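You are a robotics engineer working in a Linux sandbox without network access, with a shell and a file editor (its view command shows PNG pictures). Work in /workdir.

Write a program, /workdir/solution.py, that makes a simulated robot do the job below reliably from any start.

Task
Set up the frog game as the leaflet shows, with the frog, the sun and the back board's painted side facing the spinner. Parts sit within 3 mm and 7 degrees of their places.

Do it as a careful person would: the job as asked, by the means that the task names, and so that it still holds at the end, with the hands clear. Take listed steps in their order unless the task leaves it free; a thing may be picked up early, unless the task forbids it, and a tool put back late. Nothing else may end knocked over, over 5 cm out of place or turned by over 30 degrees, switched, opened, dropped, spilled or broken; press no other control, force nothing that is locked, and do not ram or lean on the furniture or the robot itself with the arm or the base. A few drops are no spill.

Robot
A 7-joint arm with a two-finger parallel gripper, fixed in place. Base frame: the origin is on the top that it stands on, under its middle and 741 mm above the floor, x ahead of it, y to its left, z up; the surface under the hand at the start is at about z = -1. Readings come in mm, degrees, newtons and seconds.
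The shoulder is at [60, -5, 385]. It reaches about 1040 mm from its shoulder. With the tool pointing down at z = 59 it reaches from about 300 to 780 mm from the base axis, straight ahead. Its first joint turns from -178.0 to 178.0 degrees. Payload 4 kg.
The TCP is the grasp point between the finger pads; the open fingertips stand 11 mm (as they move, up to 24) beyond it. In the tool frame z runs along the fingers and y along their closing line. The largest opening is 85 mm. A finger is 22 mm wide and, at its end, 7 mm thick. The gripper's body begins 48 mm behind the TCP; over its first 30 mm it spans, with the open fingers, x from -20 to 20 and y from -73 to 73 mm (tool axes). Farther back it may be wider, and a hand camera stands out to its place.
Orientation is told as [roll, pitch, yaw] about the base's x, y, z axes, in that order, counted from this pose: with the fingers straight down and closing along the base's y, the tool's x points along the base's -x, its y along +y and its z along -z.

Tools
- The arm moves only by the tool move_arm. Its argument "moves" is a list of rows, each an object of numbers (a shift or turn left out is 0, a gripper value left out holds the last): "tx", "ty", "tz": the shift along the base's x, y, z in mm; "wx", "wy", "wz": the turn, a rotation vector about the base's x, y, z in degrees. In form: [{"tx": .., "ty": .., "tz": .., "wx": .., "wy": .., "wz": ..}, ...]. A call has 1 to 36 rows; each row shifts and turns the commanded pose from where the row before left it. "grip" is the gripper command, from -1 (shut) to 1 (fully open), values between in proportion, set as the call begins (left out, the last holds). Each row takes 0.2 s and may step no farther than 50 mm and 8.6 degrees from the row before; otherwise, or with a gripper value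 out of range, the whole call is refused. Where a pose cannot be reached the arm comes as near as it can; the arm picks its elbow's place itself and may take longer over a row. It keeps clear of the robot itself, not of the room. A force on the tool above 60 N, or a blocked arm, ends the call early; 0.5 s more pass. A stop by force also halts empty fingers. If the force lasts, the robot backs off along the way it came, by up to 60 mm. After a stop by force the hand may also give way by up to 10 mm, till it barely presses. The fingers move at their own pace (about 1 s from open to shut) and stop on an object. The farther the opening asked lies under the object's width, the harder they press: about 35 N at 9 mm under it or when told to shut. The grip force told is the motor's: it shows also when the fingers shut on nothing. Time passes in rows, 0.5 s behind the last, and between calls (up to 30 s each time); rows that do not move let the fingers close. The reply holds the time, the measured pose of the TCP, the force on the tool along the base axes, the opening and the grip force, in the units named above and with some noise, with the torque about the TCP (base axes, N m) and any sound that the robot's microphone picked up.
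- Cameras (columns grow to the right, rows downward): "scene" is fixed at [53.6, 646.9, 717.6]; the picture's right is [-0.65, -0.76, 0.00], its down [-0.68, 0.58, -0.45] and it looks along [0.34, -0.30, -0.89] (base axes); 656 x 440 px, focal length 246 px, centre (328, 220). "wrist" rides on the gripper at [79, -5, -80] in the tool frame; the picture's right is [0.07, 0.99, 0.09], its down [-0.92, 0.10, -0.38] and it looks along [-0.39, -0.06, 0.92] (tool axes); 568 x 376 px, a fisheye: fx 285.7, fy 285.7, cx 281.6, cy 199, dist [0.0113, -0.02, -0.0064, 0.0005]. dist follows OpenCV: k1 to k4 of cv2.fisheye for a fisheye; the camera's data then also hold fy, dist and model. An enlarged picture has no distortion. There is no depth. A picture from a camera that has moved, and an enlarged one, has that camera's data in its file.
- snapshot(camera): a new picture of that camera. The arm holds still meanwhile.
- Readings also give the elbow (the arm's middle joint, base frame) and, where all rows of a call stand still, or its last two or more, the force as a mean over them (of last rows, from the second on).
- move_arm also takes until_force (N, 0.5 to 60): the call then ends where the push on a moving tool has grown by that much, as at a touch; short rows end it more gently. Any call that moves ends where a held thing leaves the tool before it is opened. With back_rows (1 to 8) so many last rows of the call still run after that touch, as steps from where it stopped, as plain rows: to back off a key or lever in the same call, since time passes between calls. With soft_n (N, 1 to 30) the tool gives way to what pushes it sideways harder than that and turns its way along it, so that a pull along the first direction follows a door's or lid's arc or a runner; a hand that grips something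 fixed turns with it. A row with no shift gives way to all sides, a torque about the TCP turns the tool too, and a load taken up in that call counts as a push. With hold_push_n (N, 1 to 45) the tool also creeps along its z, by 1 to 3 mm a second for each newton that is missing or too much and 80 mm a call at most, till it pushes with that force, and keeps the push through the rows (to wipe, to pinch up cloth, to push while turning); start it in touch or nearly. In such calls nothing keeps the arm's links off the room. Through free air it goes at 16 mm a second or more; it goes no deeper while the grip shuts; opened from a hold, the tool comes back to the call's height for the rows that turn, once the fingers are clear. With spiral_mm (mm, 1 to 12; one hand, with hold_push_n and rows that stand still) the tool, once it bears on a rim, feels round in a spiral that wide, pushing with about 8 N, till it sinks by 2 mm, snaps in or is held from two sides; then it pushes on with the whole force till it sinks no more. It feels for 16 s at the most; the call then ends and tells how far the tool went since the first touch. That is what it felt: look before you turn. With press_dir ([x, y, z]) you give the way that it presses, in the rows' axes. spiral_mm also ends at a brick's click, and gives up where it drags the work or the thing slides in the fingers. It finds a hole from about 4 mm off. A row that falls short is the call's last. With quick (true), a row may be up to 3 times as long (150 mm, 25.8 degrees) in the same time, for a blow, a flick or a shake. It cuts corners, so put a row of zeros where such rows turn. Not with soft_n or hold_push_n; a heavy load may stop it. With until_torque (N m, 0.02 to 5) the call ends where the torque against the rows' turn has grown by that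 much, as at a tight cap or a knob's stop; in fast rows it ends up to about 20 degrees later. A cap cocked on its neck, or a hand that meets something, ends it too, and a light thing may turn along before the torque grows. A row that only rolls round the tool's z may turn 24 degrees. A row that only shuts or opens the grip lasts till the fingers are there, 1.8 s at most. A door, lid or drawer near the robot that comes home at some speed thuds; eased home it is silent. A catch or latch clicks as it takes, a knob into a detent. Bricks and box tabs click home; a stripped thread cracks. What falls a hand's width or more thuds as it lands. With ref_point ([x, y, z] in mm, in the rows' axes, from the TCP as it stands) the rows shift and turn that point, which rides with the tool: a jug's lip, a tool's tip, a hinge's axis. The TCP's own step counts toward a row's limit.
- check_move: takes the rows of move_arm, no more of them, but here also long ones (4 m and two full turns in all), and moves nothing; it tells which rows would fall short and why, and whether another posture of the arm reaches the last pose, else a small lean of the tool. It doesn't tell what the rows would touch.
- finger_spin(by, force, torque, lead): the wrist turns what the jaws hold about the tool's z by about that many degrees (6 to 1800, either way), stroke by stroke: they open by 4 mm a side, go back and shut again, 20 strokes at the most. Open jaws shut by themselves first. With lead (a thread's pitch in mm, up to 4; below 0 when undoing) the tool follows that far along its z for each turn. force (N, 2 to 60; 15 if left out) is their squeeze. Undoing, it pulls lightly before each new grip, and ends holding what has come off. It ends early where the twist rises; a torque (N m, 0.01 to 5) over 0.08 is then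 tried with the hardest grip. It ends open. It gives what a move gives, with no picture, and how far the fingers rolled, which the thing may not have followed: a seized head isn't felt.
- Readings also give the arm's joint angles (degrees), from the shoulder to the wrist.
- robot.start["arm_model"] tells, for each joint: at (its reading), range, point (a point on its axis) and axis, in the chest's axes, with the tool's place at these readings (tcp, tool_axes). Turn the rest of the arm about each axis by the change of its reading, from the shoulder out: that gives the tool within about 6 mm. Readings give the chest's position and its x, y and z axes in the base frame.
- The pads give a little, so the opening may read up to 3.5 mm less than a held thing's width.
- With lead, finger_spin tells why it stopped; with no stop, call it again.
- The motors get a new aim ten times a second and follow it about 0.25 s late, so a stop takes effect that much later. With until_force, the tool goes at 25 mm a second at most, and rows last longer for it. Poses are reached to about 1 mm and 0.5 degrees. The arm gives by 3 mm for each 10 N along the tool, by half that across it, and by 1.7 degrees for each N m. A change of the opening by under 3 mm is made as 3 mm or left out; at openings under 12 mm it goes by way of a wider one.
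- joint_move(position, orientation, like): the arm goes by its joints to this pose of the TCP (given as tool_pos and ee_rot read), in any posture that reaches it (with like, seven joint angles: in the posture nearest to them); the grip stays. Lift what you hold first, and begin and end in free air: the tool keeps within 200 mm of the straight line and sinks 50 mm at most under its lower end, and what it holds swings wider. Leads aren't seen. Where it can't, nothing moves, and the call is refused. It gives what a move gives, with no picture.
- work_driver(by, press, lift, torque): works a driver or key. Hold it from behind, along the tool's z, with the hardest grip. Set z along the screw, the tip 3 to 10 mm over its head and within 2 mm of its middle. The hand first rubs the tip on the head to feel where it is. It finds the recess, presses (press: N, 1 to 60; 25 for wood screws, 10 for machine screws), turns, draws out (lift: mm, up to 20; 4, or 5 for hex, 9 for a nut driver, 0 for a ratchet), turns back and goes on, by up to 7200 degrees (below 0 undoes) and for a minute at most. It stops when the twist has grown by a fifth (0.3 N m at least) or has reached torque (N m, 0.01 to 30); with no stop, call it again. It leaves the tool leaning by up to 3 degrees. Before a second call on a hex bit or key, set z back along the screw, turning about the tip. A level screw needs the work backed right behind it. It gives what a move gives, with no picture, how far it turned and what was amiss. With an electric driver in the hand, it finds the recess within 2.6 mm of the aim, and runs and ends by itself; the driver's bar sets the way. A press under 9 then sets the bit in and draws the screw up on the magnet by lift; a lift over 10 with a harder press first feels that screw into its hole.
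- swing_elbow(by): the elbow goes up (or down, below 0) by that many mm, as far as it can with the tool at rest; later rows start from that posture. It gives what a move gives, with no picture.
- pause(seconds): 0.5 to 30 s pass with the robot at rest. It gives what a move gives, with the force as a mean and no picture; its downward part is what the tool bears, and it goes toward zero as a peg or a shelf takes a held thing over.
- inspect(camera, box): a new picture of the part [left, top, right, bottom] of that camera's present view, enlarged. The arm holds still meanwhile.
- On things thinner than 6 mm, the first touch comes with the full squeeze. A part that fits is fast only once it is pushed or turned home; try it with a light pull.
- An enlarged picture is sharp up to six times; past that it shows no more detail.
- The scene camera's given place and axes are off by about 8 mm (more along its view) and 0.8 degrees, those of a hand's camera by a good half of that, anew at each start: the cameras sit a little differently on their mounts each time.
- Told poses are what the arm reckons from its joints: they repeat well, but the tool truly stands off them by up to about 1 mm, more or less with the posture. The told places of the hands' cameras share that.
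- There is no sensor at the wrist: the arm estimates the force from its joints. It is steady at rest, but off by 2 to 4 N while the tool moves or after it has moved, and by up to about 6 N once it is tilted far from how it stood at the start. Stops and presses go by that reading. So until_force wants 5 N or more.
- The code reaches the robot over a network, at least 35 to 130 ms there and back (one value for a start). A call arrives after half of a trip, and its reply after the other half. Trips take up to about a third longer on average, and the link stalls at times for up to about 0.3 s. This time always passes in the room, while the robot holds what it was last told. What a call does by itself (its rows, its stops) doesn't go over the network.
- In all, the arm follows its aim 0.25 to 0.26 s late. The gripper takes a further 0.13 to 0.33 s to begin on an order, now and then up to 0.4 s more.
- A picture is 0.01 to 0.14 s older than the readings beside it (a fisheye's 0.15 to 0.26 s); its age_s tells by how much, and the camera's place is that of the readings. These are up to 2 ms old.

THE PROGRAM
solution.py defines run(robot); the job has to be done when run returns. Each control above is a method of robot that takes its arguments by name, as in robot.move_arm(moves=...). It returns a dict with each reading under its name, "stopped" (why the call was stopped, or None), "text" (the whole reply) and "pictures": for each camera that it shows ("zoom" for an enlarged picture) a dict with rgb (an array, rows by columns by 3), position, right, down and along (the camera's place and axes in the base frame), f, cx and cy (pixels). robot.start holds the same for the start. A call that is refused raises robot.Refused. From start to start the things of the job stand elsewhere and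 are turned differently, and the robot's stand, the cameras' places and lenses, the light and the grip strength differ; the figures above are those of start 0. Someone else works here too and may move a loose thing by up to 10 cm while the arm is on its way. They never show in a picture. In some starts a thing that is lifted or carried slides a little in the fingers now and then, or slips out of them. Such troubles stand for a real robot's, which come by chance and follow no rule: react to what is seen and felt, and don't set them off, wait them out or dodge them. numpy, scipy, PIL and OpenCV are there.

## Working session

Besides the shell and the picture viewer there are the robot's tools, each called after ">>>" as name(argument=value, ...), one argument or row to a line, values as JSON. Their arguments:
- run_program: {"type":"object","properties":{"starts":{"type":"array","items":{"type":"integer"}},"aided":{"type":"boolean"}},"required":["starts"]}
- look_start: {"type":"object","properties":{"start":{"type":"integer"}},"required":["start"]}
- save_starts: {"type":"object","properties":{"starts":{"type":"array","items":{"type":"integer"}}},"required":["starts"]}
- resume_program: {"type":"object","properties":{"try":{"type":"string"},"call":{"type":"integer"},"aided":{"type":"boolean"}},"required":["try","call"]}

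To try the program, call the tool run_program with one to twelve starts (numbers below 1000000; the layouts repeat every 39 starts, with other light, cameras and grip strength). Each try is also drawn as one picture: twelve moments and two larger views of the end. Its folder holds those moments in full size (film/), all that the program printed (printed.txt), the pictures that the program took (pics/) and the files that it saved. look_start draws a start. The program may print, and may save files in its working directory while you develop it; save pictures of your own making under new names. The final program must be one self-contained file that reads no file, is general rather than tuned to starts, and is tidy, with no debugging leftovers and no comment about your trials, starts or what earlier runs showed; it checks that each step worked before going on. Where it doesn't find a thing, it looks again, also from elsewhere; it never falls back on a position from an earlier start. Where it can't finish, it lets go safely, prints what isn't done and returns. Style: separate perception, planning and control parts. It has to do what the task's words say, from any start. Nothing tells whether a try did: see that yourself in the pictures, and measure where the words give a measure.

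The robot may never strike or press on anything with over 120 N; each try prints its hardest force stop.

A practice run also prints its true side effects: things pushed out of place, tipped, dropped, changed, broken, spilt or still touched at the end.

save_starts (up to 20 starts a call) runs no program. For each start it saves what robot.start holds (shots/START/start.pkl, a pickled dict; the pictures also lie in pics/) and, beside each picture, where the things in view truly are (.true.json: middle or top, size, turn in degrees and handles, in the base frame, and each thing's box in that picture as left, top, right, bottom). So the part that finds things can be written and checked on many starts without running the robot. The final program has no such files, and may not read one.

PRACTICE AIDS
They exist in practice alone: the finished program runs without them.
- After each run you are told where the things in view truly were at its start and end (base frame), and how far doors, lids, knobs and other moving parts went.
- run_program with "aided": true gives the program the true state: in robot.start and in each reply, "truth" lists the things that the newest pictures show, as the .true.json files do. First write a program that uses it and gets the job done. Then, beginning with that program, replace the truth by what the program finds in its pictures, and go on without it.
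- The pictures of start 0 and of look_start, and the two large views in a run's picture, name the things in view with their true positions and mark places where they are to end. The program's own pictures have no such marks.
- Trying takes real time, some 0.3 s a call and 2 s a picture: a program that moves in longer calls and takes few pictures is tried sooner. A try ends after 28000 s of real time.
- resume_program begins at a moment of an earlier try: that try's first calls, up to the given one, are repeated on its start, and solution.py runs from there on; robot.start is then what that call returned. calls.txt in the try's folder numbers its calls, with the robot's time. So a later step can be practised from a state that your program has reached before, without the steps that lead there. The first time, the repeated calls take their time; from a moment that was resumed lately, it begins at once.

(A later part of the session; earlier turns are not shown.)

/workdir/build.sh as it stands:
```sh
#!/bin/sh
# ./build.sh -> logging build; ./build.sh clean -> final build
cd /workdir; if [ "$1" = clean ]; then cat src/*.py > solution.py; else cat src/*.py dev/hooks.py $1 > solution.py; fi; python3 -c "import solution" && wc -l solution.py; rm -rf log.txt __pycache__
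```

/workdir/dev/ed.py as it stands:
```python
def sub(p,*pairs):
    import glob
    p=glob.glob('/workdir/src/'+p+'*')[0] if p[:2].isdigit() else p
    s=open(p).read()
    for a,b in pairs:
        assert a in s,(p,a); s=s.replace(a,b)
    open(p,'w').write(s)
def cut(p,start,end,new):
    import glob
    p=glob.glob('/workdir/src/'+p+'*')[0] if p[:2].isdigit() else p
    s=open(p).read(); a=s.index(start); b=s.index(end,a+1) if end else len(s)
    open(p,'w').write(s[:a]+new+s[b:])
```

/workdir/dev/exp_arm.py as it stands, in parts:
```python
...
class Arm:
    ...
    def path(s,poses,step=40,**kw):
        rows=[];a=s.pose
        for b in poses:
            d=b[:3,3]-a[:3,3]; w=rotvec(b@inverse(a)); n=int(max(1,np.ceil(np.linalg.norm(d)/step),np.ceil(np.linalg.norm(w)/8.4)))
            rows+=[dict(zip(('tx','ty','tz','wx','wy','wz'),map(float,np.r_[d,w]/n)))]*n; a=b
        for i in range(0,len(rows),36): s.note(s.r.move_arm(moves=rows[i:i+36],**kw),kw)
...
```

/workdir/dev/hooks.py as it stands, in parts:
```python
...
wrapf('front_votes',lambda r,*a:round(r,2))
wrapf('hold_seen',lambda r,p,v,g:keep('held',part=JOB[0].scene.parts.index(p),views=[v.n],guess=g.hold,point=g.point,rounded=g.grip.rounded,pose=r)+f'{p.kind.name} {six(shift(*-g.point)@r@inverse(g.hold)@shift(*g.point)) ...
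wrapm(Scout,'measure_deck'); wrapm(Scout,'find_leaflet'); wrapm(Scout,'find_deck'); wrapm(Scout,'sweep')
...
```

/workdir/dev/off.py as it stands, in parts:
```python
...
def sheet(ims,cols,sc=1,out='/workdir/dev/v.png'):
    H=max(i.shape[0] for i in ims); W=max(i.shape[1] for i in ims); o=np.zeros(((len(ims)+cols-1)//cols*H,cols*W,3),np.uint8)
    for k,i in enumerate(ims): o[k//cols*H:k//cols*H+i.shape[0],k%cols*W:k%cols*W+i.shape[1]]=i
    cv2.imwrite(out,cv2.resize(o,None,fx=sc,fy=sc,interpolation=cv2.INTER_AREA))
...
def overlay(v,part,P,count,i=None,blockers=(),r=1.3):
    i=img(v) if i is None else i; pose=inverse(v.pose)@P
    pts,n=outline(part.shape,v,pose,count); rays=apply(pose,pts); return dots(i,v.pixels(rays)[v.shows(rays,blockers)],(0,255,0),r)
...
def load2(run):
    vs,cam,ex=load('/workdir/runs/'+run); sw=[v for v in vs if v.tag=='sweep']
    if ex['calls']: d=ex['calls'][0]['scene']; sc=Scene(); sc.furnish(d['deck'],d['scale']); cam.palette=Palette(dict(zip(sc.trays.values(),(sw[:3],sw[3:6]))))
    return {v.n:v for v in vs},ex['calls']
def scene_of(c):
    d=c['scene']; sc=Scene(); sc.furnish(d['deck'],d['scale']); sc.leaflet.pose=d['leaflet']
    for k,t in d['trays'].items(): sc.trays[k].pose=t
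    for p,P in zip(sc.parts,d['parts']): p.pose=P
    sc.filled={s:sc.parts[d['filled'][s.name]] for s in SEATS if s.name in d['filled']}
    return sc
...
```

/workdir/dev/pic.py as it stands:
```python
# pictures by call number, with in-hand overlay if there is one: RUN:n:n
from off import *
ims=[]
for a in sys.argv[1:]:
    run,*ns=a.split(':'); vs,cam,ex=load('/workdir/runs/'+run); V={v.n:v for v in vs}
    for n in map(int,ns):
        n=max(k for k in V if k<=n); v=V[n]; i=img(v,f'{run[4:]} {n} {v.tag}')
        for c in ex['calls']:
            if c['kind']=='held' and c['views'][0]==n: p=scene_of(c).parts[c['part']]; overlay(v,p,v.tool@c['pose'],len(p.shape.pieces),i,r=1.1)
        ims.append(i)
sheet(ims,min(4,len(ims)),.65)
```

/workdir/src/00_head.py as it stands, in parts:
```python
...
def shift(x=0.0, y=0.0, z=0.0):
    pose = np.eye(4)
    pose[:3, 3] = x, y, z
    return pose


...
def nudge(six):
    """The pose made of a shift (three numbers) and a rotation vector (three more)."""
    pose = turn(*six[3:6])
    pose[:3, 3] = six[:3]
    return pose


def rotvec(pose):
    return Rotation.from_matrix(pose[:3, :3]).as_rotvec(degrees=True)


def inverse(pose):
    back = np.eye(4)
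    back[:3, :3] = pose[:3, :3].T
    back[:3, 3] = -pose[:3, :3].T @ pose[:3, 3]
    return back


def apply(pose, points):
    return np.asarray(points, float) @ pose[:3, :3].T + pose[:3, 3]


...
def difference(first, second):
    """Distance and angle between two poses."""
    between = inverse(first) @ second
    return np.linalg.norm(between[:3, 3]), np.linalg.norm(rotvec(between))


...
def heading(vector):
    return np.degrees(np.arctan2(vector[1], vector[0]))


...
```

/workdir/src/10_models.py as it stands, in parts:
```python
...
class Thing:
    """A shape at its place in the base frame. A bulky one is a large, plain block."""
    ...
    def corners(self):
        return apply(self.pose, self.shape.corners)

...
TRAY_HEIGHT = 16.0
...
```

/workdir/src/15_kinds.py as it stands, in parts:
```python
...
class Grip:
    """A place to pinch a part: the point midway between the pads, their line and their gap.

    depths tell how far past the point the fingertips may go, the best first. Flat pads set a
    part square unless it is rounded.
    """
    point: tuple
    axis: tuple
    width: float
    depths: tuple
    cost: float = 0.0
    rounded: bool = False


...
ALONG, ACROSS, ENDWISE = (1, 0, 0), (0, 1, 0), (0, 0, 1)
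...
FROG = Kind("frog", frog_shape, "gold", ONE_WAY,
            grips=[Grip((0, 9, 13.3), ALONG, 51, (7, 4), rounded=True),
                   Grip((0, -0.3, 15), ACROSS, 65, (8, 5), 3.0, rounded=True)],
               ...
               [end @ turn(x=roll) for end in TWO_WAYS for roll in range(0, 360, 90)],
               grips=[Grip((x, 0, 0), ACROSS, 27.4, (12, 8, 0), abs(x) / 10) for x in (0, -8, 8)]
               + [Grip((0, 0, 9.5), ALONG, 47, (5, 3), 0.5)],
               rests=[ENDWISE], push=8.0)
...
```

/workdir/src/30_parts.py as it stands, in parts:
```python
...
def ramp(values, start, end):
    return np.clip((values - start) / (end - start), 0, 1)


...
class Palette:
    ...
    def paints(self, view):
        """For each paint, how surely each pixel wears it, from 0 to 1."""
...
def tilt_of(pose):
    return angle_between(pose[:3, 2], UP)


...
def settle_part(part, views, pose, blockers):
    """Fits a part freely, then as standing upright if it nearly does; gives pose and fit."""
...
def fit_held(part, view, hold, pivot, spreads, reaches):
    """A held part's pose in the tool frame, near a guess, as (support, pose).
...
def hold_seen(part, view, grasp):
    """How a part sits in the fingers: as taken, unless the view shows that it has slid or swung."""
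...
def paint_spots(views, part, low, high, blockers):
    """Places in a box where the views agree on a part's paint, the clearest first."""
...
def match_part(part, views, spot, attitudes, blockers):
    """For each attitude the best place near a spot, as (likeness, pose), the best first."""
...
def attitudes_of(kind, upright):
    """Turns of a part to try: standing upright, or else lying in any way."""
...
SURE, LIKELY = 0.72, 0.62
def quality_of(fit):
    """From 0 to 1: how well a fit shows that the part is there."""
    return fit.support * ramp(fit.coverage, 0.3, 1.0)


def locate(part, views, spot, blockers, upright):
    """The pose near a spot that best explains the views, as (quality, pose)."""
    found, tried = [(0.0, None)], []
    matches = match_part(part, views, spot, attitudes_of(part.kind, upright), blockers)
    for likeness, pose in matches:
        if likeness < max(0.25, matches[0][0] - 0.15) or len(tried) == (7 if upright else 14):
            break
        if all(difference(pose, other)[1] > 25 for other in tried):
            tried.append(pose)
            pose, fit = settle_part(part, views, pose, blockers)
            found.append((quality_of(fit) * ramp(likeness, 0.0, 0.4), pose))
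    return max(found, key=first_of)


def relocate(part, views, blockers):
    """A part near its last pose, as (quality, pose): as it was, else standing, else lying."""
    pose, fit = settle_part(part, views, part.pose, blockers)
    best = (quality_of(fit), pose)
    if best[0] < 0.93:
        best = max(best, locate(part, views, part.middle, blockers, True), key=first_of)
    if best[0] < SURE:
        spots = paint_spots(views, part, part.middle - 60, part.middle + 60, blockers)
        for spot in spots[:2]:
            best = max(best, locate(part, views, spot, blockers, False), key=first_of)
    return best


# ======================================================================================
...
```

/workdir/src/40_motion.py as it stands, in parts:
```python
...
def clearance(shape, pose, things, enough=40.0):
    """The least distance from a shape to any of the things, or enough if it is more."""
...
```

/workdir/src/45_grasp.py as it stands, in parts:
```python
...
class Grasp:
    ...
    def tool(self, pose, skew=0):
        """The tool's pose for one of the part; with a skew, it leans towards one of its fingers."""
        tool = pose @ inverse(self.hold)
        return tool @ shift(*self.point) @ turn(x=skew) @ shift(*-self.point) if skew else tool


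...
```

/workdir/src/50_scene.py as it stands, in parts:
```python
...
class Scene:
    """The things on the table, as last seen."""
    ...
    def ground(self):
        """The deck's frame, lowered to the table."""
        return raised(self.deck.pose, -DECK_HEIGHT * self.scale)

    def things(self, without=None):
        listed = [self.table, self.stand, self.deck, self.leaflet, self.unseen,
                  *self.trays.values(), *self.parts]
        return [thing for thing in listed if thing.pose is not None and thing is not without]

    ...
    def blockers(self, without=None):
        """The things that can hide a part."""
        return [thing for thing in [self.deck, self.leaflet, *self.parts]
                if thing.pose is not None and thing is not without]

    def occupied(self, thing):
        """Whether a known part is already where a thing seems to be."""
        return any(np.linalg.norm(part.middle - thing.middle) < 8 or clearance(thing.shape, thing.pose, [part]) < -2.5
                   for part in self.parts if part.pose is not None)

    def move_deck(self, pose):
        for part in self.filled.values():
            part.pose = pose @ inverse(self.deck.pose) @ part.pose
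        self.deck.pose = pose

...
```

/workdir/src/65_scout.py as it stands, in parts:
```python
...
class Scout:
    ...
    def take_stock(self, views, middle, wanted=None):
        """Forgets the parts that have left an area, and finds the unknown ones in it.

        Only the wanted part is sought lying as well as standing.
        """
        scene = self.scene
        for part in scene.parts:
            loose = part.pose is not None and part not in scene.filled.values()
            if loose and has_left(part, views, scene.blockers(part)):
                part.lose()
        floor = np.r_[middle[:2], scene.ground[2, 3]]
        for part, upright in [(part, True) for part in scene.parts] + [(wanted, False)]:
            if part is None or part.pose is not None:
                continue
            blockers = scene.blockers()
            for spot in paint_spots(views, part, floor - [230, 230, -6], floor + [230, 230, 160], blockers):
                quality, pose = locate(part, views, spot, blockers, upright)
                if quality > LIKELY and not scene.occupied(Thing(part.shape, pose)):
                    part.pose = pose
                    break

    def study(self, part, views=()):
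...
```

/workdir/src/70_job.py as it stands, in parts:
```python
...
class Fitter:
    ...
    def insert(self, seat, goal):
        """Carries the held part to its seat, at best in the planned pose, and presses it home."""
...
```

View /workdir/dev/v.png

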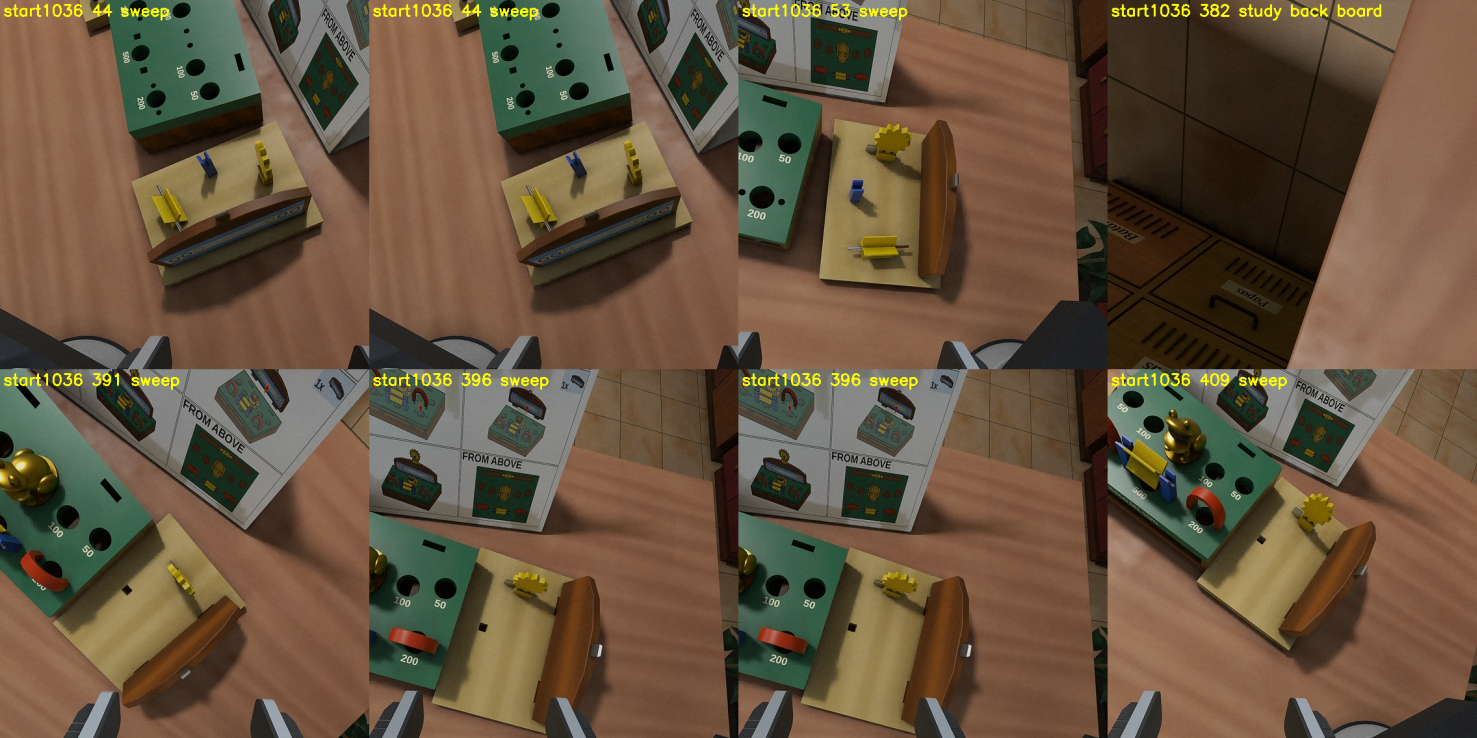

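```bash
cd /workdir/dev && cat > t25.py <<'E'
# paint maps: RUN paint n n n
from off import *
V,C=load2(sys.argv[1]); ims=[]
for n in map(int,sys.argv[3:]):
    v=V[max(k for k in V if k<=n)]; ims.append(cv2.cvtColor((v.paints[sys.argv[2]]*255).astype('u1'),cv2.COLOR_GRAY2BGR))
sheet(ims,3,.6)
E
python3 t25.py 022_start1036 flag 44 49 53 387 391 396
```

```text
(no output)
```

View /workdir/dev/v.png

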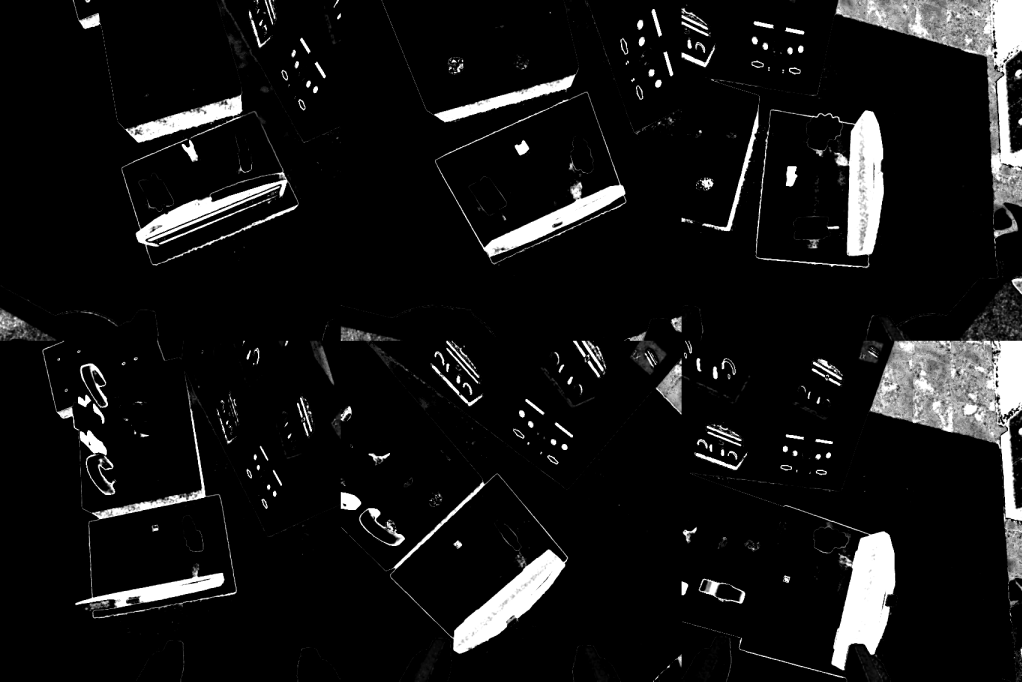

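```bash
cd /workdir/dev && cat > t26.py <<'E'
# back board fit at truth: RUN stockindex
from off import *
V,C=load2(sys.argv[1]); c=[c for c in C if c['kind']=='stock'][int(sys.argv[2])]; sc=scene_of(c); p=sc.parts[6]; p.pose=None; 
if int(sys.argv[2])==0: sc.parts[7].pose=None
vs=[V[n] for n in c['views']]; B=sc.blockers(); floor=np.r_[c['middle'][:2],sc.ground[2,3]]
spots=paint_spots(vs,p,floor-[230,230,-6],floor+[230,230,160],B); print(spots)
spot=spots[int(sys.argv[3])]
for up in (True,False):
    M=match_part(p,vs,spot,attitudes_of(p.kind,up),B)
    for l,P in M[:3]:
        Q,f=settle_part(p,vs,P,B); print(up,f'{l:.2f}',P[:3,3],heading(P[:3,0]).round(),tilt_of(P).round(),'->',Q[:3,3],heading(Q[:3,0]).round(1),tilt_of(Q).round(1),f'{f.support:.2f} {f.coverage:.2f}')
    if up: P0=M[0][1]; Q0=settle_part(p,vs,P0,B)[0]
print([(t['centre'],t['yaw'],t['tilt']) for t in vs[-1].truth if 'back' in t['name']])
sheet([overlay(v,p,X,p.shape.unsunk,blockers=B) for X in (P0,Q0) for v in vs],3,.8)
E
python3 t26.py 022_start1036 0 0
```

```text
[array([304.36, -78.68,  61.61]), array([ 360.36, -134.68,   47.61]), array([ 353.36, -288.68,  159.61]), array([ 206.36, -281.68,   89.61]), array([ 507.36, -253.68,  103.61]), array([465.36,   5.32,  19.61])]
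True 0.64 [ 322.45 -105.83    0.99] 138.0 0.0 -> [ 329.   -102.66    5.57] 135.6 6.3 0.54 3.00
True 0.64 [ 322.45 -105.83    0.99] 132.0 0.0 -> [ 327.37 -100.14   14.54] 135.5 0.0 0.95 3.00
True 0.55 [ 322.45 -105.83    0.99] 144.0 0.0 -> [ 326.65 -108.36    0.83] 140.5 10.9 0.51 3.00
False 0.66 [ 322.45 -105.83    0.99] 135.0 0.0 -> [ 328.59 -102.4     4.56] 135.5 6.1 0.57 3.00
False 0.66 [ 322.45 -105.83    0.99] -45.0 0.0 -> [ 328.59 -102.4     4.56] -44.5 6.1 0.57 3.00
False 0.65 [ 304.14 -124.14   11.71] -45.0 45.0 -> [ 307.23 -123.03    7.16] -44.9 43.7 0.40 3.00
[([327.0, -100.0, 52.0], -44.0, 0)]
```

View /workdir/dev/v.png

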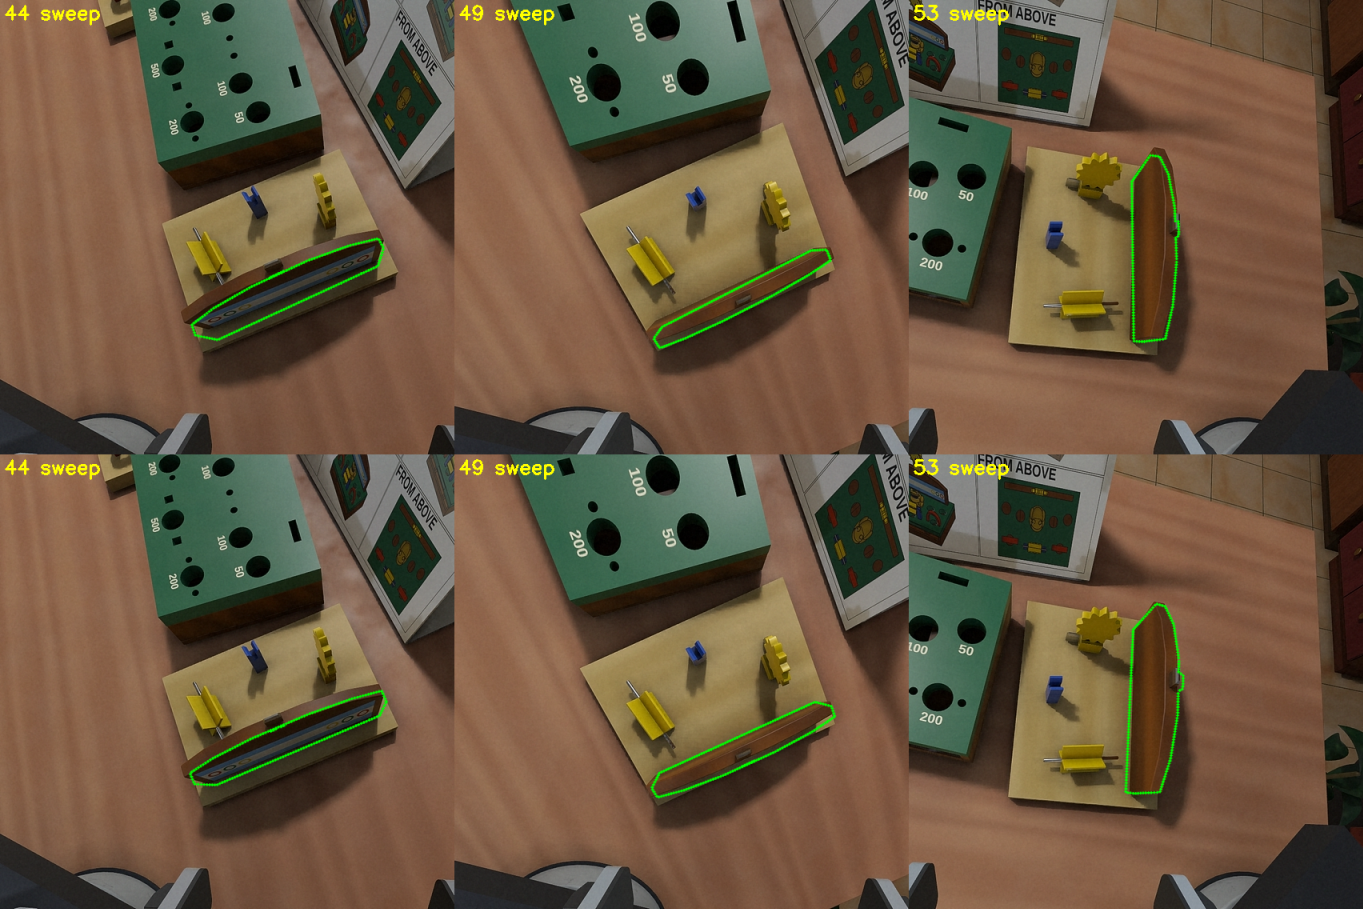

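```bash
cd /workdir/dev && ls -d ../runs/*/recs.pkl | wc -l; ls -d ../runs/*/recs.pkl | cut -d/ -f3 | cut -c1-3 | uniq -c | tr '\n' ' '; cat > t27.py <<'E'
# how often locate finds each part from jittered true spots, and the best false score: GLOB...
from off import *
from multiprocessing import Pool
KN={'spinner post':'post','brass frog':'frog','painted back board':'back board','sun face':'sun'}
def centre(p,P): return apply(P,(p.shape.corners.min(0)+p.shape.corners.max(0))/2)
def one(run):
    V,C=load2(run); S=[c for c in C if c['kind']=='stock'][:2]; out=[]; rng=np.random.default_rng(0)
    if not S: return run,out
    for c in S:
        sc=scene_of(c); vs=[V[n] for n in c['views']]; T={tuple(t['centre']):t for v in vs for t in v.truth or []}
        for t in T.values():
            k=KN.get(t['name'],t['name']); ps=[p for p in sc.parts if p.kind.name==k]
            if not ps or np.hypot(*(np.array(t['centre'])-c['middle'])[:2])>170 or (ONLY and k!=ONLY): continue
            p=ps[0]; B=[sc.deck,sc.leaflet]
            for i in range(N):
                spot=np.array(t['centre'])+rng.uniform(-1,1,3)*[.3*p.shape.radius,.3*p.shape.radius,12]; t0=time.process_time()
                q,P=locate(p,vs,spot,B,True); out.append((k,q,99 if P is None else np.linalg.norm(centre(p,P)-t['centre']),time.process_time()-t0))
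    return run,out
cv2.setNumThreads(1); ONLY=os.environ.get('ONLY'); N=int(os.environ.get('N',2))
runs=[os.path.basename(r) for a in sys.argv[1:] for r in sorted(glob.glob(f'/workdir/runs/{a}')) if os.path.exists(r+'/recs.pkl') and os.path.exists(r+'/pics')]; A=[]
for run,o in Pool(2,maxtasksperchild=1).imap(one,runs):
    A+=o; bad=[f'{k} {q:.2f}/{e:.0f}' for k,q,e,_ in o if q<.75 or e>3.5]
    if bad: print(run,bad,flush=True)
for k in sorted({a[0] for a in A}):
    a=np.array([x[1:] for x in A if x[0]==k]); print(k,len(a),'bad',((a[:,0]<LIKELY)|(a[:,1]>5)).sum(),'q',np.percentile(a[:,0],[1,10,50]),'t',a[:,2].mean().round(2))
E
time ONLY='back board' N=8 timeout 550 python3 t27.py '019*' '020*' '022*' '018*'
```

```text
70
      1 011       7 012       6 014       8 016       8 017       8 018      12 019       8 020      12 022 019_start31 ['back board 0.44/6']
022_start1036 ['back board 0.33/32', 'back board 0.42/10', 'back board 0.48/18', 'back board 0.53/17', 'back board 0.59/12', 'back board 0.46/19', 'back board 0.38/37', 'back board 0.50/18']
back board 320 bad 9 q [0.45 0.92 0.95] t 0.31
real	1m23.918s
user	2m33.235s
sys	0m10.040s
```

```bash
cd /workdir && python3 - <<'E'
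import sys; sys.path.insert(0,'/workdir/dev')
from ed import *
cut('30','def locate(','def relocate(','''def locate(part, views, spot, blockers, upright):
    """The pose near a spot that best explains the views, as (quality, pose).

    A middling fit may have caught on the wrong edges, so it is tried again from all round.
    """
    def settled(guess, likeness):
        pose, fit = settle_part(part, views, guess, blockers)
        return quality_of(fit) * ramp(likeness, 0.0, 0.4), pose, likeness

    best, tried = (0.0, None, 0.0), []
    matches = match_part(part, views, spot, attitudes_of(part.kind, upright), blockers)
    for likeness, pose in matches:
        if likeness < max(0.25, matches[0][0] - 0.15) or len(tried) == (7 if upright else 14):
            break
        if all(difference(pose, other)[1] > 25 for other in tried):
            tried.append(pose)
            best = max(best, settled(pose, likeness), key=first_of)
    middle = shift(*part.shape.middle)
    jolts = np.diag([part.shape.radius / 12] * 3 + [14] * 3)
    for jolt in [*jolts, *-jolts] * 2:
        quality, pose, likeness = best
        if 0.3 < quality < 0.8 and likeness > 0.4:
            best = max(best, settled(pose @ middle @ nudge(jolt) @ inverse(middle), likeness), key=first_of)
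    return best[:2]


''')
E
cat dev/ed.py; grep -n "def relocate" src/30_parts.py; cd dev; time ONLY='back board' N=8 timeout 550 python3 t27.py '019_start31' '022_start1036'; grep -c . /dev/null; python3 - <<'E'
from off import *
V,C=load2('022_start1036')
for i,c in enumerate([c for c in C if c['kind']=='stock']):
    sc=scene_of(c); p=sc.parts[6]; p.pose=None
    vs=[V[n] for n in c['views']]; B=sc.blockers(); floor=np.r_[c['middle'][:2],sc.ground[2,3]]
    for spot in paint_spots(vs,p,floor-[230,230,-6],floor+[230,230,160],B):
        q,P=locate(p,vs,spot,B,True)
        if q>.55: print(c['n'],spot.round(),f'q={q:.2f}',P[:3,3].round(),tilt_of(P).round(),'cov',round(settle_part(p,vs,P,B)[1].coverage,2),'air',round(clearance(p.shape,P,sc.things(),60)))
E
```

```text
def sub(p,*pairs):
    import glob
    p=glob.glob('/workdir/src/'+p+'*')[0] if p[:2].isdigit() else p
    s=open(p).read()
    for a,b in pairs:
        assert a in s,(p,a); s=s.replace(a,b)
    open(p,'w').write(s)
def cut(p,start,end,new):
    import glob
    p=glob.glob('/workdir/src/'+p+'*')[0] if p[:2].isdigit() else p
    s=open(p).read(); a=s.index(start); b=s.index(end,a+1) if end else len(s)
    open(p,'w').write(s[:a]+new+s[b:])
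328:def relocate(part, views, blockers):
022_start1036 ['back board 0.67/44', 'back board 0.52/22', 'back board 0.53/23', 'back board 0.66/42']
back board 16 bad 4 q [0.52 0.6  0.94] t 0.8
0
67 [304. -79.  62.] q=0.94 [ 327. -100.   15.] 0.0 cov 3.0 air -7
67 [ 360. -135.   48.] q=0.94 [ 327. -100.   15.] 0.0 cov 3.0 air -7
67 [ 353. -289.  160.] q=0.79 [ 425. -289.  104.] 0.0 cov 0.96 air 23
67 [ 206. -282.   90.] q=0.61 [ 194. -303.   44.] 11.0 cov 1.39 air 25
67 [ 507. -254.  104.] q=0.79 [ 424. -316.   94.] 22.0 cov 0.95 air 36
67 [465.   5.  20.] q=0.65 [485.  52. -36.] 36.0 cov 1.4 air -49
67 [898.  44.  90.] q=0.57 [933. 122.  74.] 10.0 cov 0.98 air -22
366 [ 502. -420.   55.] q=0.75 [ 504. -377.   46.] 5.0 cov 1.87 air 33
366 [ 397. -371.  132.] q=0.76 [ 479. -382.   58.] 10.0 cov 1.8 air 46
366 [ 138. -420.   41.] q=0.55 [ 222. -420.   -3.] 12.0 cov 1.97 air -17
396 [347. -72.  55.] q=0.91 [346. -47.  18.] 18.0 cov 2.84 air -8
396 [ 382. -142.   27.] q=0.91 [346. -47.  18.] 18.0 cov 2.84 air -8
409 [355. -86.  48.] q=0.91 [346. -47.  17.] 18.0 cov 3.0 air -8
409 [313. -16.  55.] q=0.91 [346. -47.  17.] 18.0 cov 3.0 air -8
409 [ 390. -156.    6.] q=0.92 [346. -47.  17.] 18.0 cov 3.0 air -8
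409 [341. 271. 160.] q=0.63 [296. 260. 115.] 4.0 cov 1.21 air 60
436 [394. -73.  69.] q=0.62 [348. -43.  21.] 15.0 cov 0.75 air -8
463 [312. -25.  20.] q=0.86 [345. -48.  14.] 19.0 cov 1.55 air -8
463 [403. -74.  97.] q=0.91 [347. -45.  19.] 17.0 cov 1.55 air -8
463 [501. 374. 160.] q=0.64 [438. 351. 125.] 14.0 cov 1.21 air 60
463 [382. 367. 125.] q=0.78 [446. 397. 104.] 4.0 cov 0.98 air 60
486 [313.  -5.  97.] q=0.68 [339. -36.  19.] 35.0 cov 1.99 air -38
499 [988. -19.   6.] q=0.60 [1025.   43.   -2.] 8.0 cov 1.51 air -16
499 [1016.   58.   41.] q=0.61 [1031.   50.   -2.] 7.0 cov 1.65 air -17
499 [939. 324. 160.] q=0.70 [886. 333. 128.] 21.0 cov 1.09 air 60
540 [639. 470. 160.] q=0.80 [591. 472. 125.] 0.0 cov 1.03 air 60
540 [891.  50.  83.] q=0.59 [937. 141.  80.] 18.0 cov 0.86 air -4
567 [779. 552. 132.] q=0.57 [760. 557. 126.] 7.0 cov 1.26 air 60
567 [828. 615.  69.] q=0.76 [837. 595.  54.] 12.0 cov 1.43 air 37
587 [1071.   57.    6.] q=0.60 [1079.   95.   -3.] 3.0 cov 2.9 air -16
587 [1162.  127.    6.] q=0.57 [1085.  100.   -4.] 0.0 cov 2.91 air -16
real	0m11.929s
user	0m15.969s
sys	0m0.545s
```

```bash
cd /workdir && python3 - <<'E'
import sys; sys.path.insert(0,'/workdir/dev')
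from ed import *
cut('50','    def occupied(','    def move_deck(','''    def admits(self, thing):
        """Whether a thing can be where it seems to be: resting on something, and not within a known part."""
        apart = all(np.linalg.norm(part.middle - thing.middle) > 8 and clearance(thing.shape, thing.pose, [part]) > -2.5
                    for part in self.parts if part.pose is not None)
        return apart and abs(clearance(thing.shape, thing.pose, self.things())) < TRAY_HEIGHT + 6

''')
sub('65',('''            blockers = scene.blockers()
            for spot in paint_spots(views, part, floor - [230, 230, -6], floor + [230, 230, 160], blockers):
                quality, pose = locate(part, views, spot, blockers, upright)
                if quality > LIKELY and not scene.occupied(Thing(part.shape, pose)):
                    part.pose = pose
                    break
''','''            blockers, best = scene.blockers(), (LIKELY, None)
            for spot in paint_spots(views, part, floor - [230, 230, -6], floor + [230, 230, 160], blockers):
                if best[0] < 0.85:
                    quality, pose = locate(part, views, spot, blockers, upright)
                    if quality > best[0] and scene.admits(Thing(part.shape, pose)):
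                        best = (quality, pose)
            part.pose = best[1]
'''))
E
cd dev; time timeout 570 python3 t14.py '022*' '019_start2*' | cut -c1-330
```

```text
022_start1017 stock fro 0.7/0.93 pos 0.1/0.88 pos 0.8/0.87 spi 1.2/0.86 bri 1.5/0.92 bri 1.4/0.89 bac 0.7/0.90 sun 1.0/0.89
     q/err mem 550
022_start1026 stock fro 1.0/0.90 pos 2.3/0.93 pos 2.0/0.94 spi 2.5/0.77 bri 1.8/0.93 bri 1.6/0.85 bac 1.3/0.96 sun 1.2/0.90
     q/err #312 bac 0.84/1.2 mem 578
022_start1027 stock fro 1.5/0.86 pos 1.0/0.94 pos 1.3/0.91 spi 0.5/0.86 bri 0.2/0.93 bri 0.4/0.95 bac 0.5/0.95 sun 1.1/0.90
     q/err mem 613
022_start1028 stock fro 0.4/0.88 pos 1.8/0.83 pos 1.1/0.85 spi 0.7/0.85 bri 0.8/0.83 bri 1.7/0.89 bac 0.3/0.97 sun 1.4/0.86
     q/err #186 spi 0.87/0.6 #374 bac 0.79/0.7 #428 bac 0.86/0.7 mem 679
022_start1029 stock fro 1.1/0.89 pos 1.0/0.87 pos 1.2/0.91 spi 0.4/0.89 bri 1.1/0.95 bri 1.0/0.87 bac 0.5/0.92 sun 0.9/0.91
     q/err mem 580
022_start1030 stock fro 0.6/0.88 pos 0.3/0.83 pos 0.6/0.90 spi 1.1/0.88 bri 1.6/0.88 bri 1.6/0.91 bac 0.6/0.93 sun 0.4/0.88
     q/err #287 bac 0.82/0.4 mem 593
022_start1031 stock fro 1.6/0.91 pos 0.9/0.91 pos 0.8/0.88 spi 1.0/0.80 bri 0.4/0.92 bri 0.7/0.94 bac 1.1/0.92 sun 0.4/0.88
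     q/err mem 580
022_start1032 stock fro 0.8/0.94 pos 0.8/0.98 pos 1.0/0.95 spi 1.1/0.79 bri 2.1/0.94 bri 1.8/0.91 bac 0.7/0.95 sun 0.6/0.93
     q/err mem 606
022_start1033 stock fro 1.9/0.88 pos 1.5/0.87 pos 1.7/0.85 spi 2.9/0.85 bri 2.2/0.89 bri 2.8/0.97 bac 2.3/0.95 sun 1.8/0.89
     q/err #76 fro 0.94/2.0 #175 spi 0.98/2.2 #280 bac 0.90/2.3 mem 580
022_start1034 stock fro 1.5/0.82 pos 0.7/0.94 pos 0.3/0.85 spi 0.4/0.89 bri 0.8/0.88 bri 0.7/0.88 bac 0.5/0.97 sun 2.0/0.82
     q/err #287 bac 0.78/0.8 mem 583
022_start1035 stock fro 1.0/0.95 pos 2.4/0.68 pos 1.6/0.85 spi 1.0/0.84 bri 1.0/0.81 bri 1.6/0.83 bac 1.3/0.96 sun 2.4/0.72
     q/err mem 600
022_start1036 stock fro 1.7/0.89 pos 0.2/0.91 pos 0.3/0.94 spi 1.3/0.88 bri 0.8/0.94 bri 1.3/0.95 bac 0.9/0.94 sun 0.5/0.90
     q/err #329 bac 0.46/347.8 #333 bac 0.27/383.1 #374 bac 0.54/436.4 #378 bac 0.56/431.8 #382 bac 0.44/436.2 #418 bac 0.49/383.6 #422 bac 0.54/425.5 #444 bac 0.59/410.1 #448 bac 0.39/405.0 #471 bac 0.06/471.0 #507 bac 0.55/728.2 #511 bac 0.52/759.6 #548 bac 0.49/598.3 #552 bac 0.52/683.3 #575 bac 0.28/871.1 mem 887
019_start24 stock fro 0.8/0.89 pos 0.3/0.86 pos 0.6/0.94 spi 0.9/0.85 bri 1.6/0.94 bri 1.4/0.91 bac 0.3/0.94 sun 0.7/0.93
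     q/err #109 pos 0.84/1.7 mem 583
019_start25 stock fro 0.6/0.95 pos 1.1/0.90 pos 0.6/0.87 spi 0.9/0.88 bri 1.2/0.89 bri 1.6/0.94 bac 0.6/0.96 sun 1.3/0.92
     q/err #281 bac 0.82/0.6 mem 582
019_start27 stock fro 0.8/0.88 pos 0.9/0.85 pos 0.6/0.88 spi 2.1/0.87 bri 1.7/0.85 bri 1.5/0.87 bac 0.3/0.97 sun 0.7/0.91
     q/err mem 603
019_start28 stock fro 0.6/0.84 pos 1.8/0.79 pos 1.7/0.82 spi 1.2/0.88 bri 1.6/0.94 bri 1.2/0.83 bac 1.1/0.91 sun 1.8/0.93
     q/err #283 bac 0.79/0.5 mem 582
real	6m8.446s
user	11m55.640s
sys	0m9.799s
```

```bash
cd /workdir/dev && grep -n "def admits" ../src/50_scene.py && python3 pic.py 022_start1017:198 022_start1034:194 022_start1030:197 && python3 - <<'E'
import cv2,numpy as np
a=cv2.imread('/workdir/dev/v.png'); ims=[cv2.imread(f'/workdir/runs/021_start1017/pics/{n}_zoom.png') for n in (234,246,258)]
b=np.hstack([cv2.resize(i,(a.shape[1]//3,a.shape[0])) for i in ims]); cv2.imwrite('/workdir/dev/v.png',np.vstack([a[:,:b.shape[1]],b]))
E
```

```text
46:    def admits(self, thing):
```

View /workdir/dev/v.png

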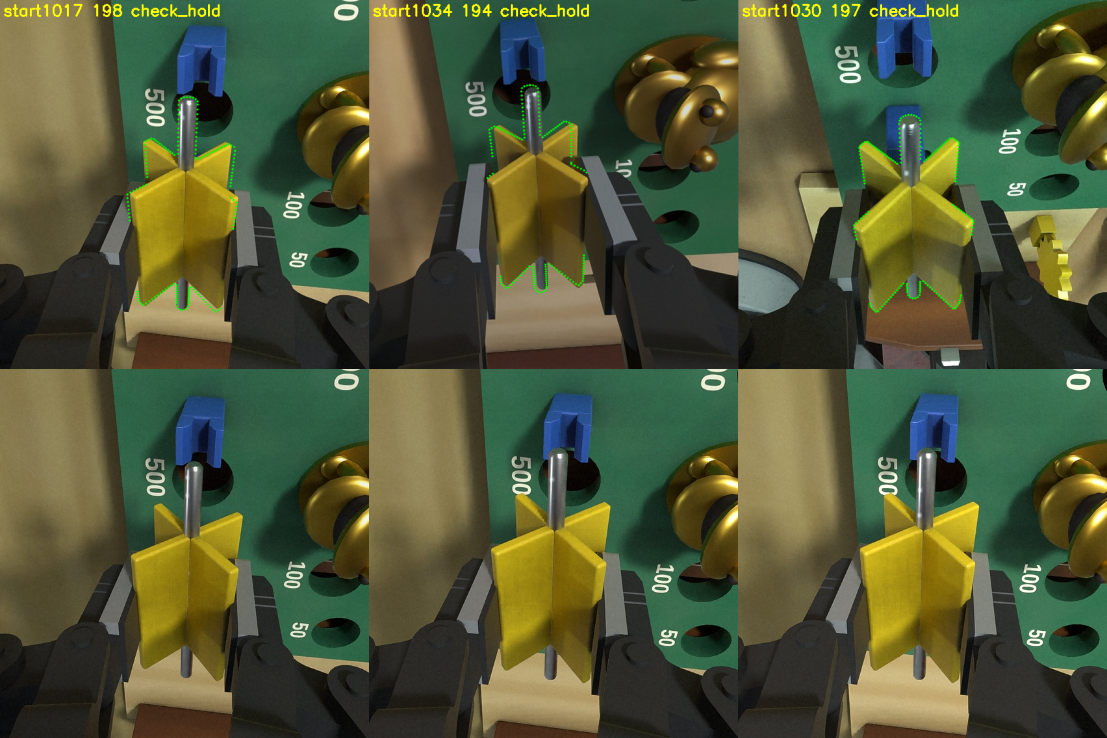

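```bash
cd /workdir/dev && cat > t28.py <<'E'
# spinner in hand, with and without the freedom to sit askew
from off import *
from multiprocessing import Pool
def one(run):
    V,C=load2(run); out=[]
    for c in C:
        if c['kind']=='held' and c['part']==3:
            sc=scene_of(c); p=sc.parts[3]; v=V[c['views'][0]]; t=[t for t in v.truth if t['name']=='spinner'][0]; s=f'{run} #{v.n}'
            for r in (False,True):
                g=NS(point=c['point'],hold=c['guess'],grip=NS(rounded=r)); H=hold_seen(p,v,g); D=shift(*-g.point)@H@inverse(g.hold)@shift(*g.point)
                e=v.tool[:3,:3].T@((v.tool@H)[:3,3]-t['centre']); dy=(heading((v.tool@H)[:3,0])-t['yaw']+90)%180-90
                s+=f" | sup {fit_held(p,v,H,np.eye(4),[.4]*3+[.01]*3,(1.5,.6))[0]:.2f} rot {rotvec(D).round(1)} err {e.round(1)} {dy:.1f}"
            out.append(' '.join(s.split()))
    return out
cv2.setNumThreads(1)
runs=[os.path.basename(r) for a in sys.argv[1:] for r in sorted(glob.glob(f'/workdir/runs/{a}'))]
for o in Pool(2,maxtasksperchild=1).imap(one,runs): print('\n'.join(o),flush=True)
E
timeout 500 python3 t28.py '022*' '019*'
```

```text
022_start1017 #198 | sup 0.57 rot [0.2 1. 0.1] err [ 0.1 -0.2 -0.6] 0.2 | sup 0.95 rot [ 3.7 -0.1 -0.3] err [ 0.1 -0.5 0. ] 0.2
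022_start1026 #190 | sup 0.98 rot [0. 0. 0.] err [0.2 0.2 1.3] -0.2 | sup 0.98 rot [0. 0. 0.] err [0.2 0.2 1.3] -0.2
022_start1026 #218 | sup 0.97 rot [0. 0. 0.] err [-0.2 0.1 0.9] 0.6 | sup 0.97 rot [0. 0. 0.] err [-0.2 0.1 0.9] 0.6
022_start1027 #192 | sup 0.97 rot [0. 0. 0.] err [ 0.4 -0.5 -0.2] -0.8 | sup 0.97 rot [0. 0. 0.] err [ 0.4 -0.5 -0.2] -0.8
022_start1028 #198 | sup 1.00 rot [ 0. -0.1 -0. ] err [-0.6 0.2 0.2] 0.2 | sup 1.00 rot [ 0. -0.1 -0. ] err [-0.6 0.2 0.2] 0.2
022_start1028 #226 | sup 0.96 rot [0. 0. 0.] err [-0.1 0.2 -0.3] -0.0 | sup 0.96 rot [0. 0. 0.] err [-0.1 0.2 -0.3] -0.0
022_start1029 #187 | sup 0.96 rot [0. 0. 0.] err [ 0.4 -0.2 -0. ] -0.2 | sup 0.96 rot [0. 0. 0.] err [ 0.4 -0.2 -0. ] -0.2
022_start1030 #197 | sup 0.99 rot [-0.1 -2.4 -0. ] err [-0.8 0. 0.7] -0.3 | sup 0.99 rot [-0.1 -2.4 -0. ] err [-0.8 0. 0.7] -0.3
022_start1031 #193 | sup 1.00 rot [0. 0. 0.] err [-0.1 -0.1 0.3] -0.5 | sup 1.00 rot [0. 0. 0.] err [-0.1 -0.1 0.3] -0.5
022_start1032 #188 | sup 0.98 rot [0.1 0.1 0. ] err [-0.4 0.4 0.5] 0.3 | sup 0.98 rot [ 1. -0.5 0.5] err [-0.5 0.5 0.6] -0.5
022_start1032 #214 | sup 0.94 rot [0. 0. 0.] err [-0.3 0.2 0.3] 0.1 | sup 0.94 rot [0. 0. 0.] err [-0.3 0.2 0.3] 0.1
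022_start1033 #189 | sup 0.99 rot [0. 0. 0.] err [1.1 0.8 1. ] -0.1 | sup 0.99 rot [0. 0. 0.] err [1.1 0.8 1. ] -0.1
022_start1034 #194 | sup 0.54 rot [0. 0. 0.] err [-1. -0.9 1.1] 0.3 | sup 0.98 rot [-4.2 2. 0.5] err [-0.7 -0.2 0.3] 0.4
022_start1035 #193 | sup 0.99 rot [0. 0. 0.] err [0.1 0.3 0.4] -0.5 | sup 0.99 rot [0. 0. 0.] err [0.1 0.3 0.4] -0.5
022_start1036 #240 | sup 0.99 rot [0. 0. 0.] err [0.3 0.1 0.5] 0.2 | sup 0.99 rot [0. 0. 0.] err [0.3 0.1 0.5] 0.2
019_start17 #189 | sup 0.97 rot [-0.6 0.2 0.2] err [ 0.2 -0.6 0.5] -0.1 | sup 0.97 rot [-1.4 0.3 0.1] err [ 0.2 -0.6 0.4] -0.0
019_start24 #190 | sup 0.99 rot [0. 0. 0.] err [-0.4 0.6 0.1] 0.7 | sup 0.99 rot [0. 0. 0.] err [-0.4 0.6 0.1] 0.7
019_start25 #195 | sup 0.97 rot [0. 0. 0.] err [ 0. -0.5 1.4] 0.1 | sup 0.97 rot [0. 0. 0.] err [ 0. -0.5 1.4] 0.1
019_start27 #188 | sup 0.94 rot [0. 0. 0.] err [ 0. -0.2 1.1] -0.2 | sup 0.94 rot [0. 0. 0.] err [ 0. -0.2 1.1] -0.2
019_start27 #213 | sup 0.95 rot [0. 0. 0.] err [-0.2 -0.3 0.4] -0.1 | sup 0.95 rot [0. 0. 0.] err [-0.2 -0.3 0.4] -0.1
019_start28 #191 | sup 0.93 rot [0. 0. 0.] err [-0. 0.1 0.8] -0.3 | sup 0.93 rot [0. 0. 0.] err [-0. 0.1 0.8] -0.3
019_start31 #191 | sup 0.97 rot [0. 0. 0.] err [ 0.7 0.6 -0.2] 0.3 | sup 0.97 rot [0. 0. 0.] err [ 0.7 0.6 -0.2] 0.3
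019_start31 #215 | sup 0.95 rot [0. 0. 0.] err [0.3 0.3 0.6] -0.2 | sup 0.95 rot [0. 0. 0.] err [0.3 0.3 0.6] -0.2
019_start32 #189 | sup 1.00 rot [0. 0. 0.] err [-0.4 0.6 0.7] -0.1 | sup 1.00 rot [0. 0. 0.] err [-0.4 0.6 0.7] -0.1
019_start33 #216 | sup 0.98 rot [0. 0. 0.] err [ 0.1 -0.5 0.9] -0.4 | sup 0.98 rot [0. 0. 0.] err [ 0.1 -0.5 0.9] -0.4
019_start33 #284 | sup 0.99 rot [0. 0. 0.] err [-0.1 0.3 0.9] -0.3 | sup 0.99 rot [0. 0. 0.] err [-0.1 0.3 0.9] -0.3
019_start34 #200 | sup 0.95 rot [0. 0. 0.] err [-0.4 -0.1 1.3] -0.3 | sup 0.95 rot [0. 0. 0.] err [-0.4 -0.1 1.3] -0.3
019_start35 #185 | sup 0.98 rot [0. 0. 0.] err [ 0.1 -0.2 -1.3] -0.4 | sup 0.98 rot [0. 0. 0.] err [ 0.1 -0.2 -1.3] -0.4
019_start37 #193 | sup 0.99 rot [0. 0. 0.] err [-0.9 -0.3 -0. ] 0.2 | sup 0.99 rot [0. 0. 0.] err [-0.9 -0.3 -0. ] 0.2
019_start38 #200 | sup 0.92 rot [0. 0. 0.] err [ 0.6 -0.1 1.2] 0.4 | sup 0.92 rot [0. 0. 0.] err [ 0.6 -0.1 1.2] 0.4
```

```bash
cd /workdir && sed -i 's/\.rounded/.unsteady/g; s/rounded=True/unsteady=True/g; s/    rounded: bool/    unsteady: bool/' src/*.py dev/hooks.py && sed -i 's/NS(rounded=/NS(unsteady=/' dev/t*.py && python3 - <<'E'
import sys; sys.path.insert(0,'/workdir/dev')
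from ed import *
sub('15',('part square unless it is rounded.','part square, unless the grip is unsteady: on curves or edges.'),
('grips=[Grip((x, 0, 0), ACROSS, 27.4, (12, 8, 0), abs(x) / 10) for x in (0, -8, 8)]','grips=[Grip((x, 0, 0), ACROSS, 27.4, (12, 8, 0), abs(x) / 10, unsteady=True) for x in (0, -8, 8)]'),
('Grip((0, 0, 9.5), ALONG, 47, (5, 3), 0.5)','Grip((0, 0, 9.5), ALONG, 47, (5, 3), 0.5, unsteady=True)'))
E
grep -n "rounded" src/*.py; ./build.sh
```

```text
2272 solution.py
```

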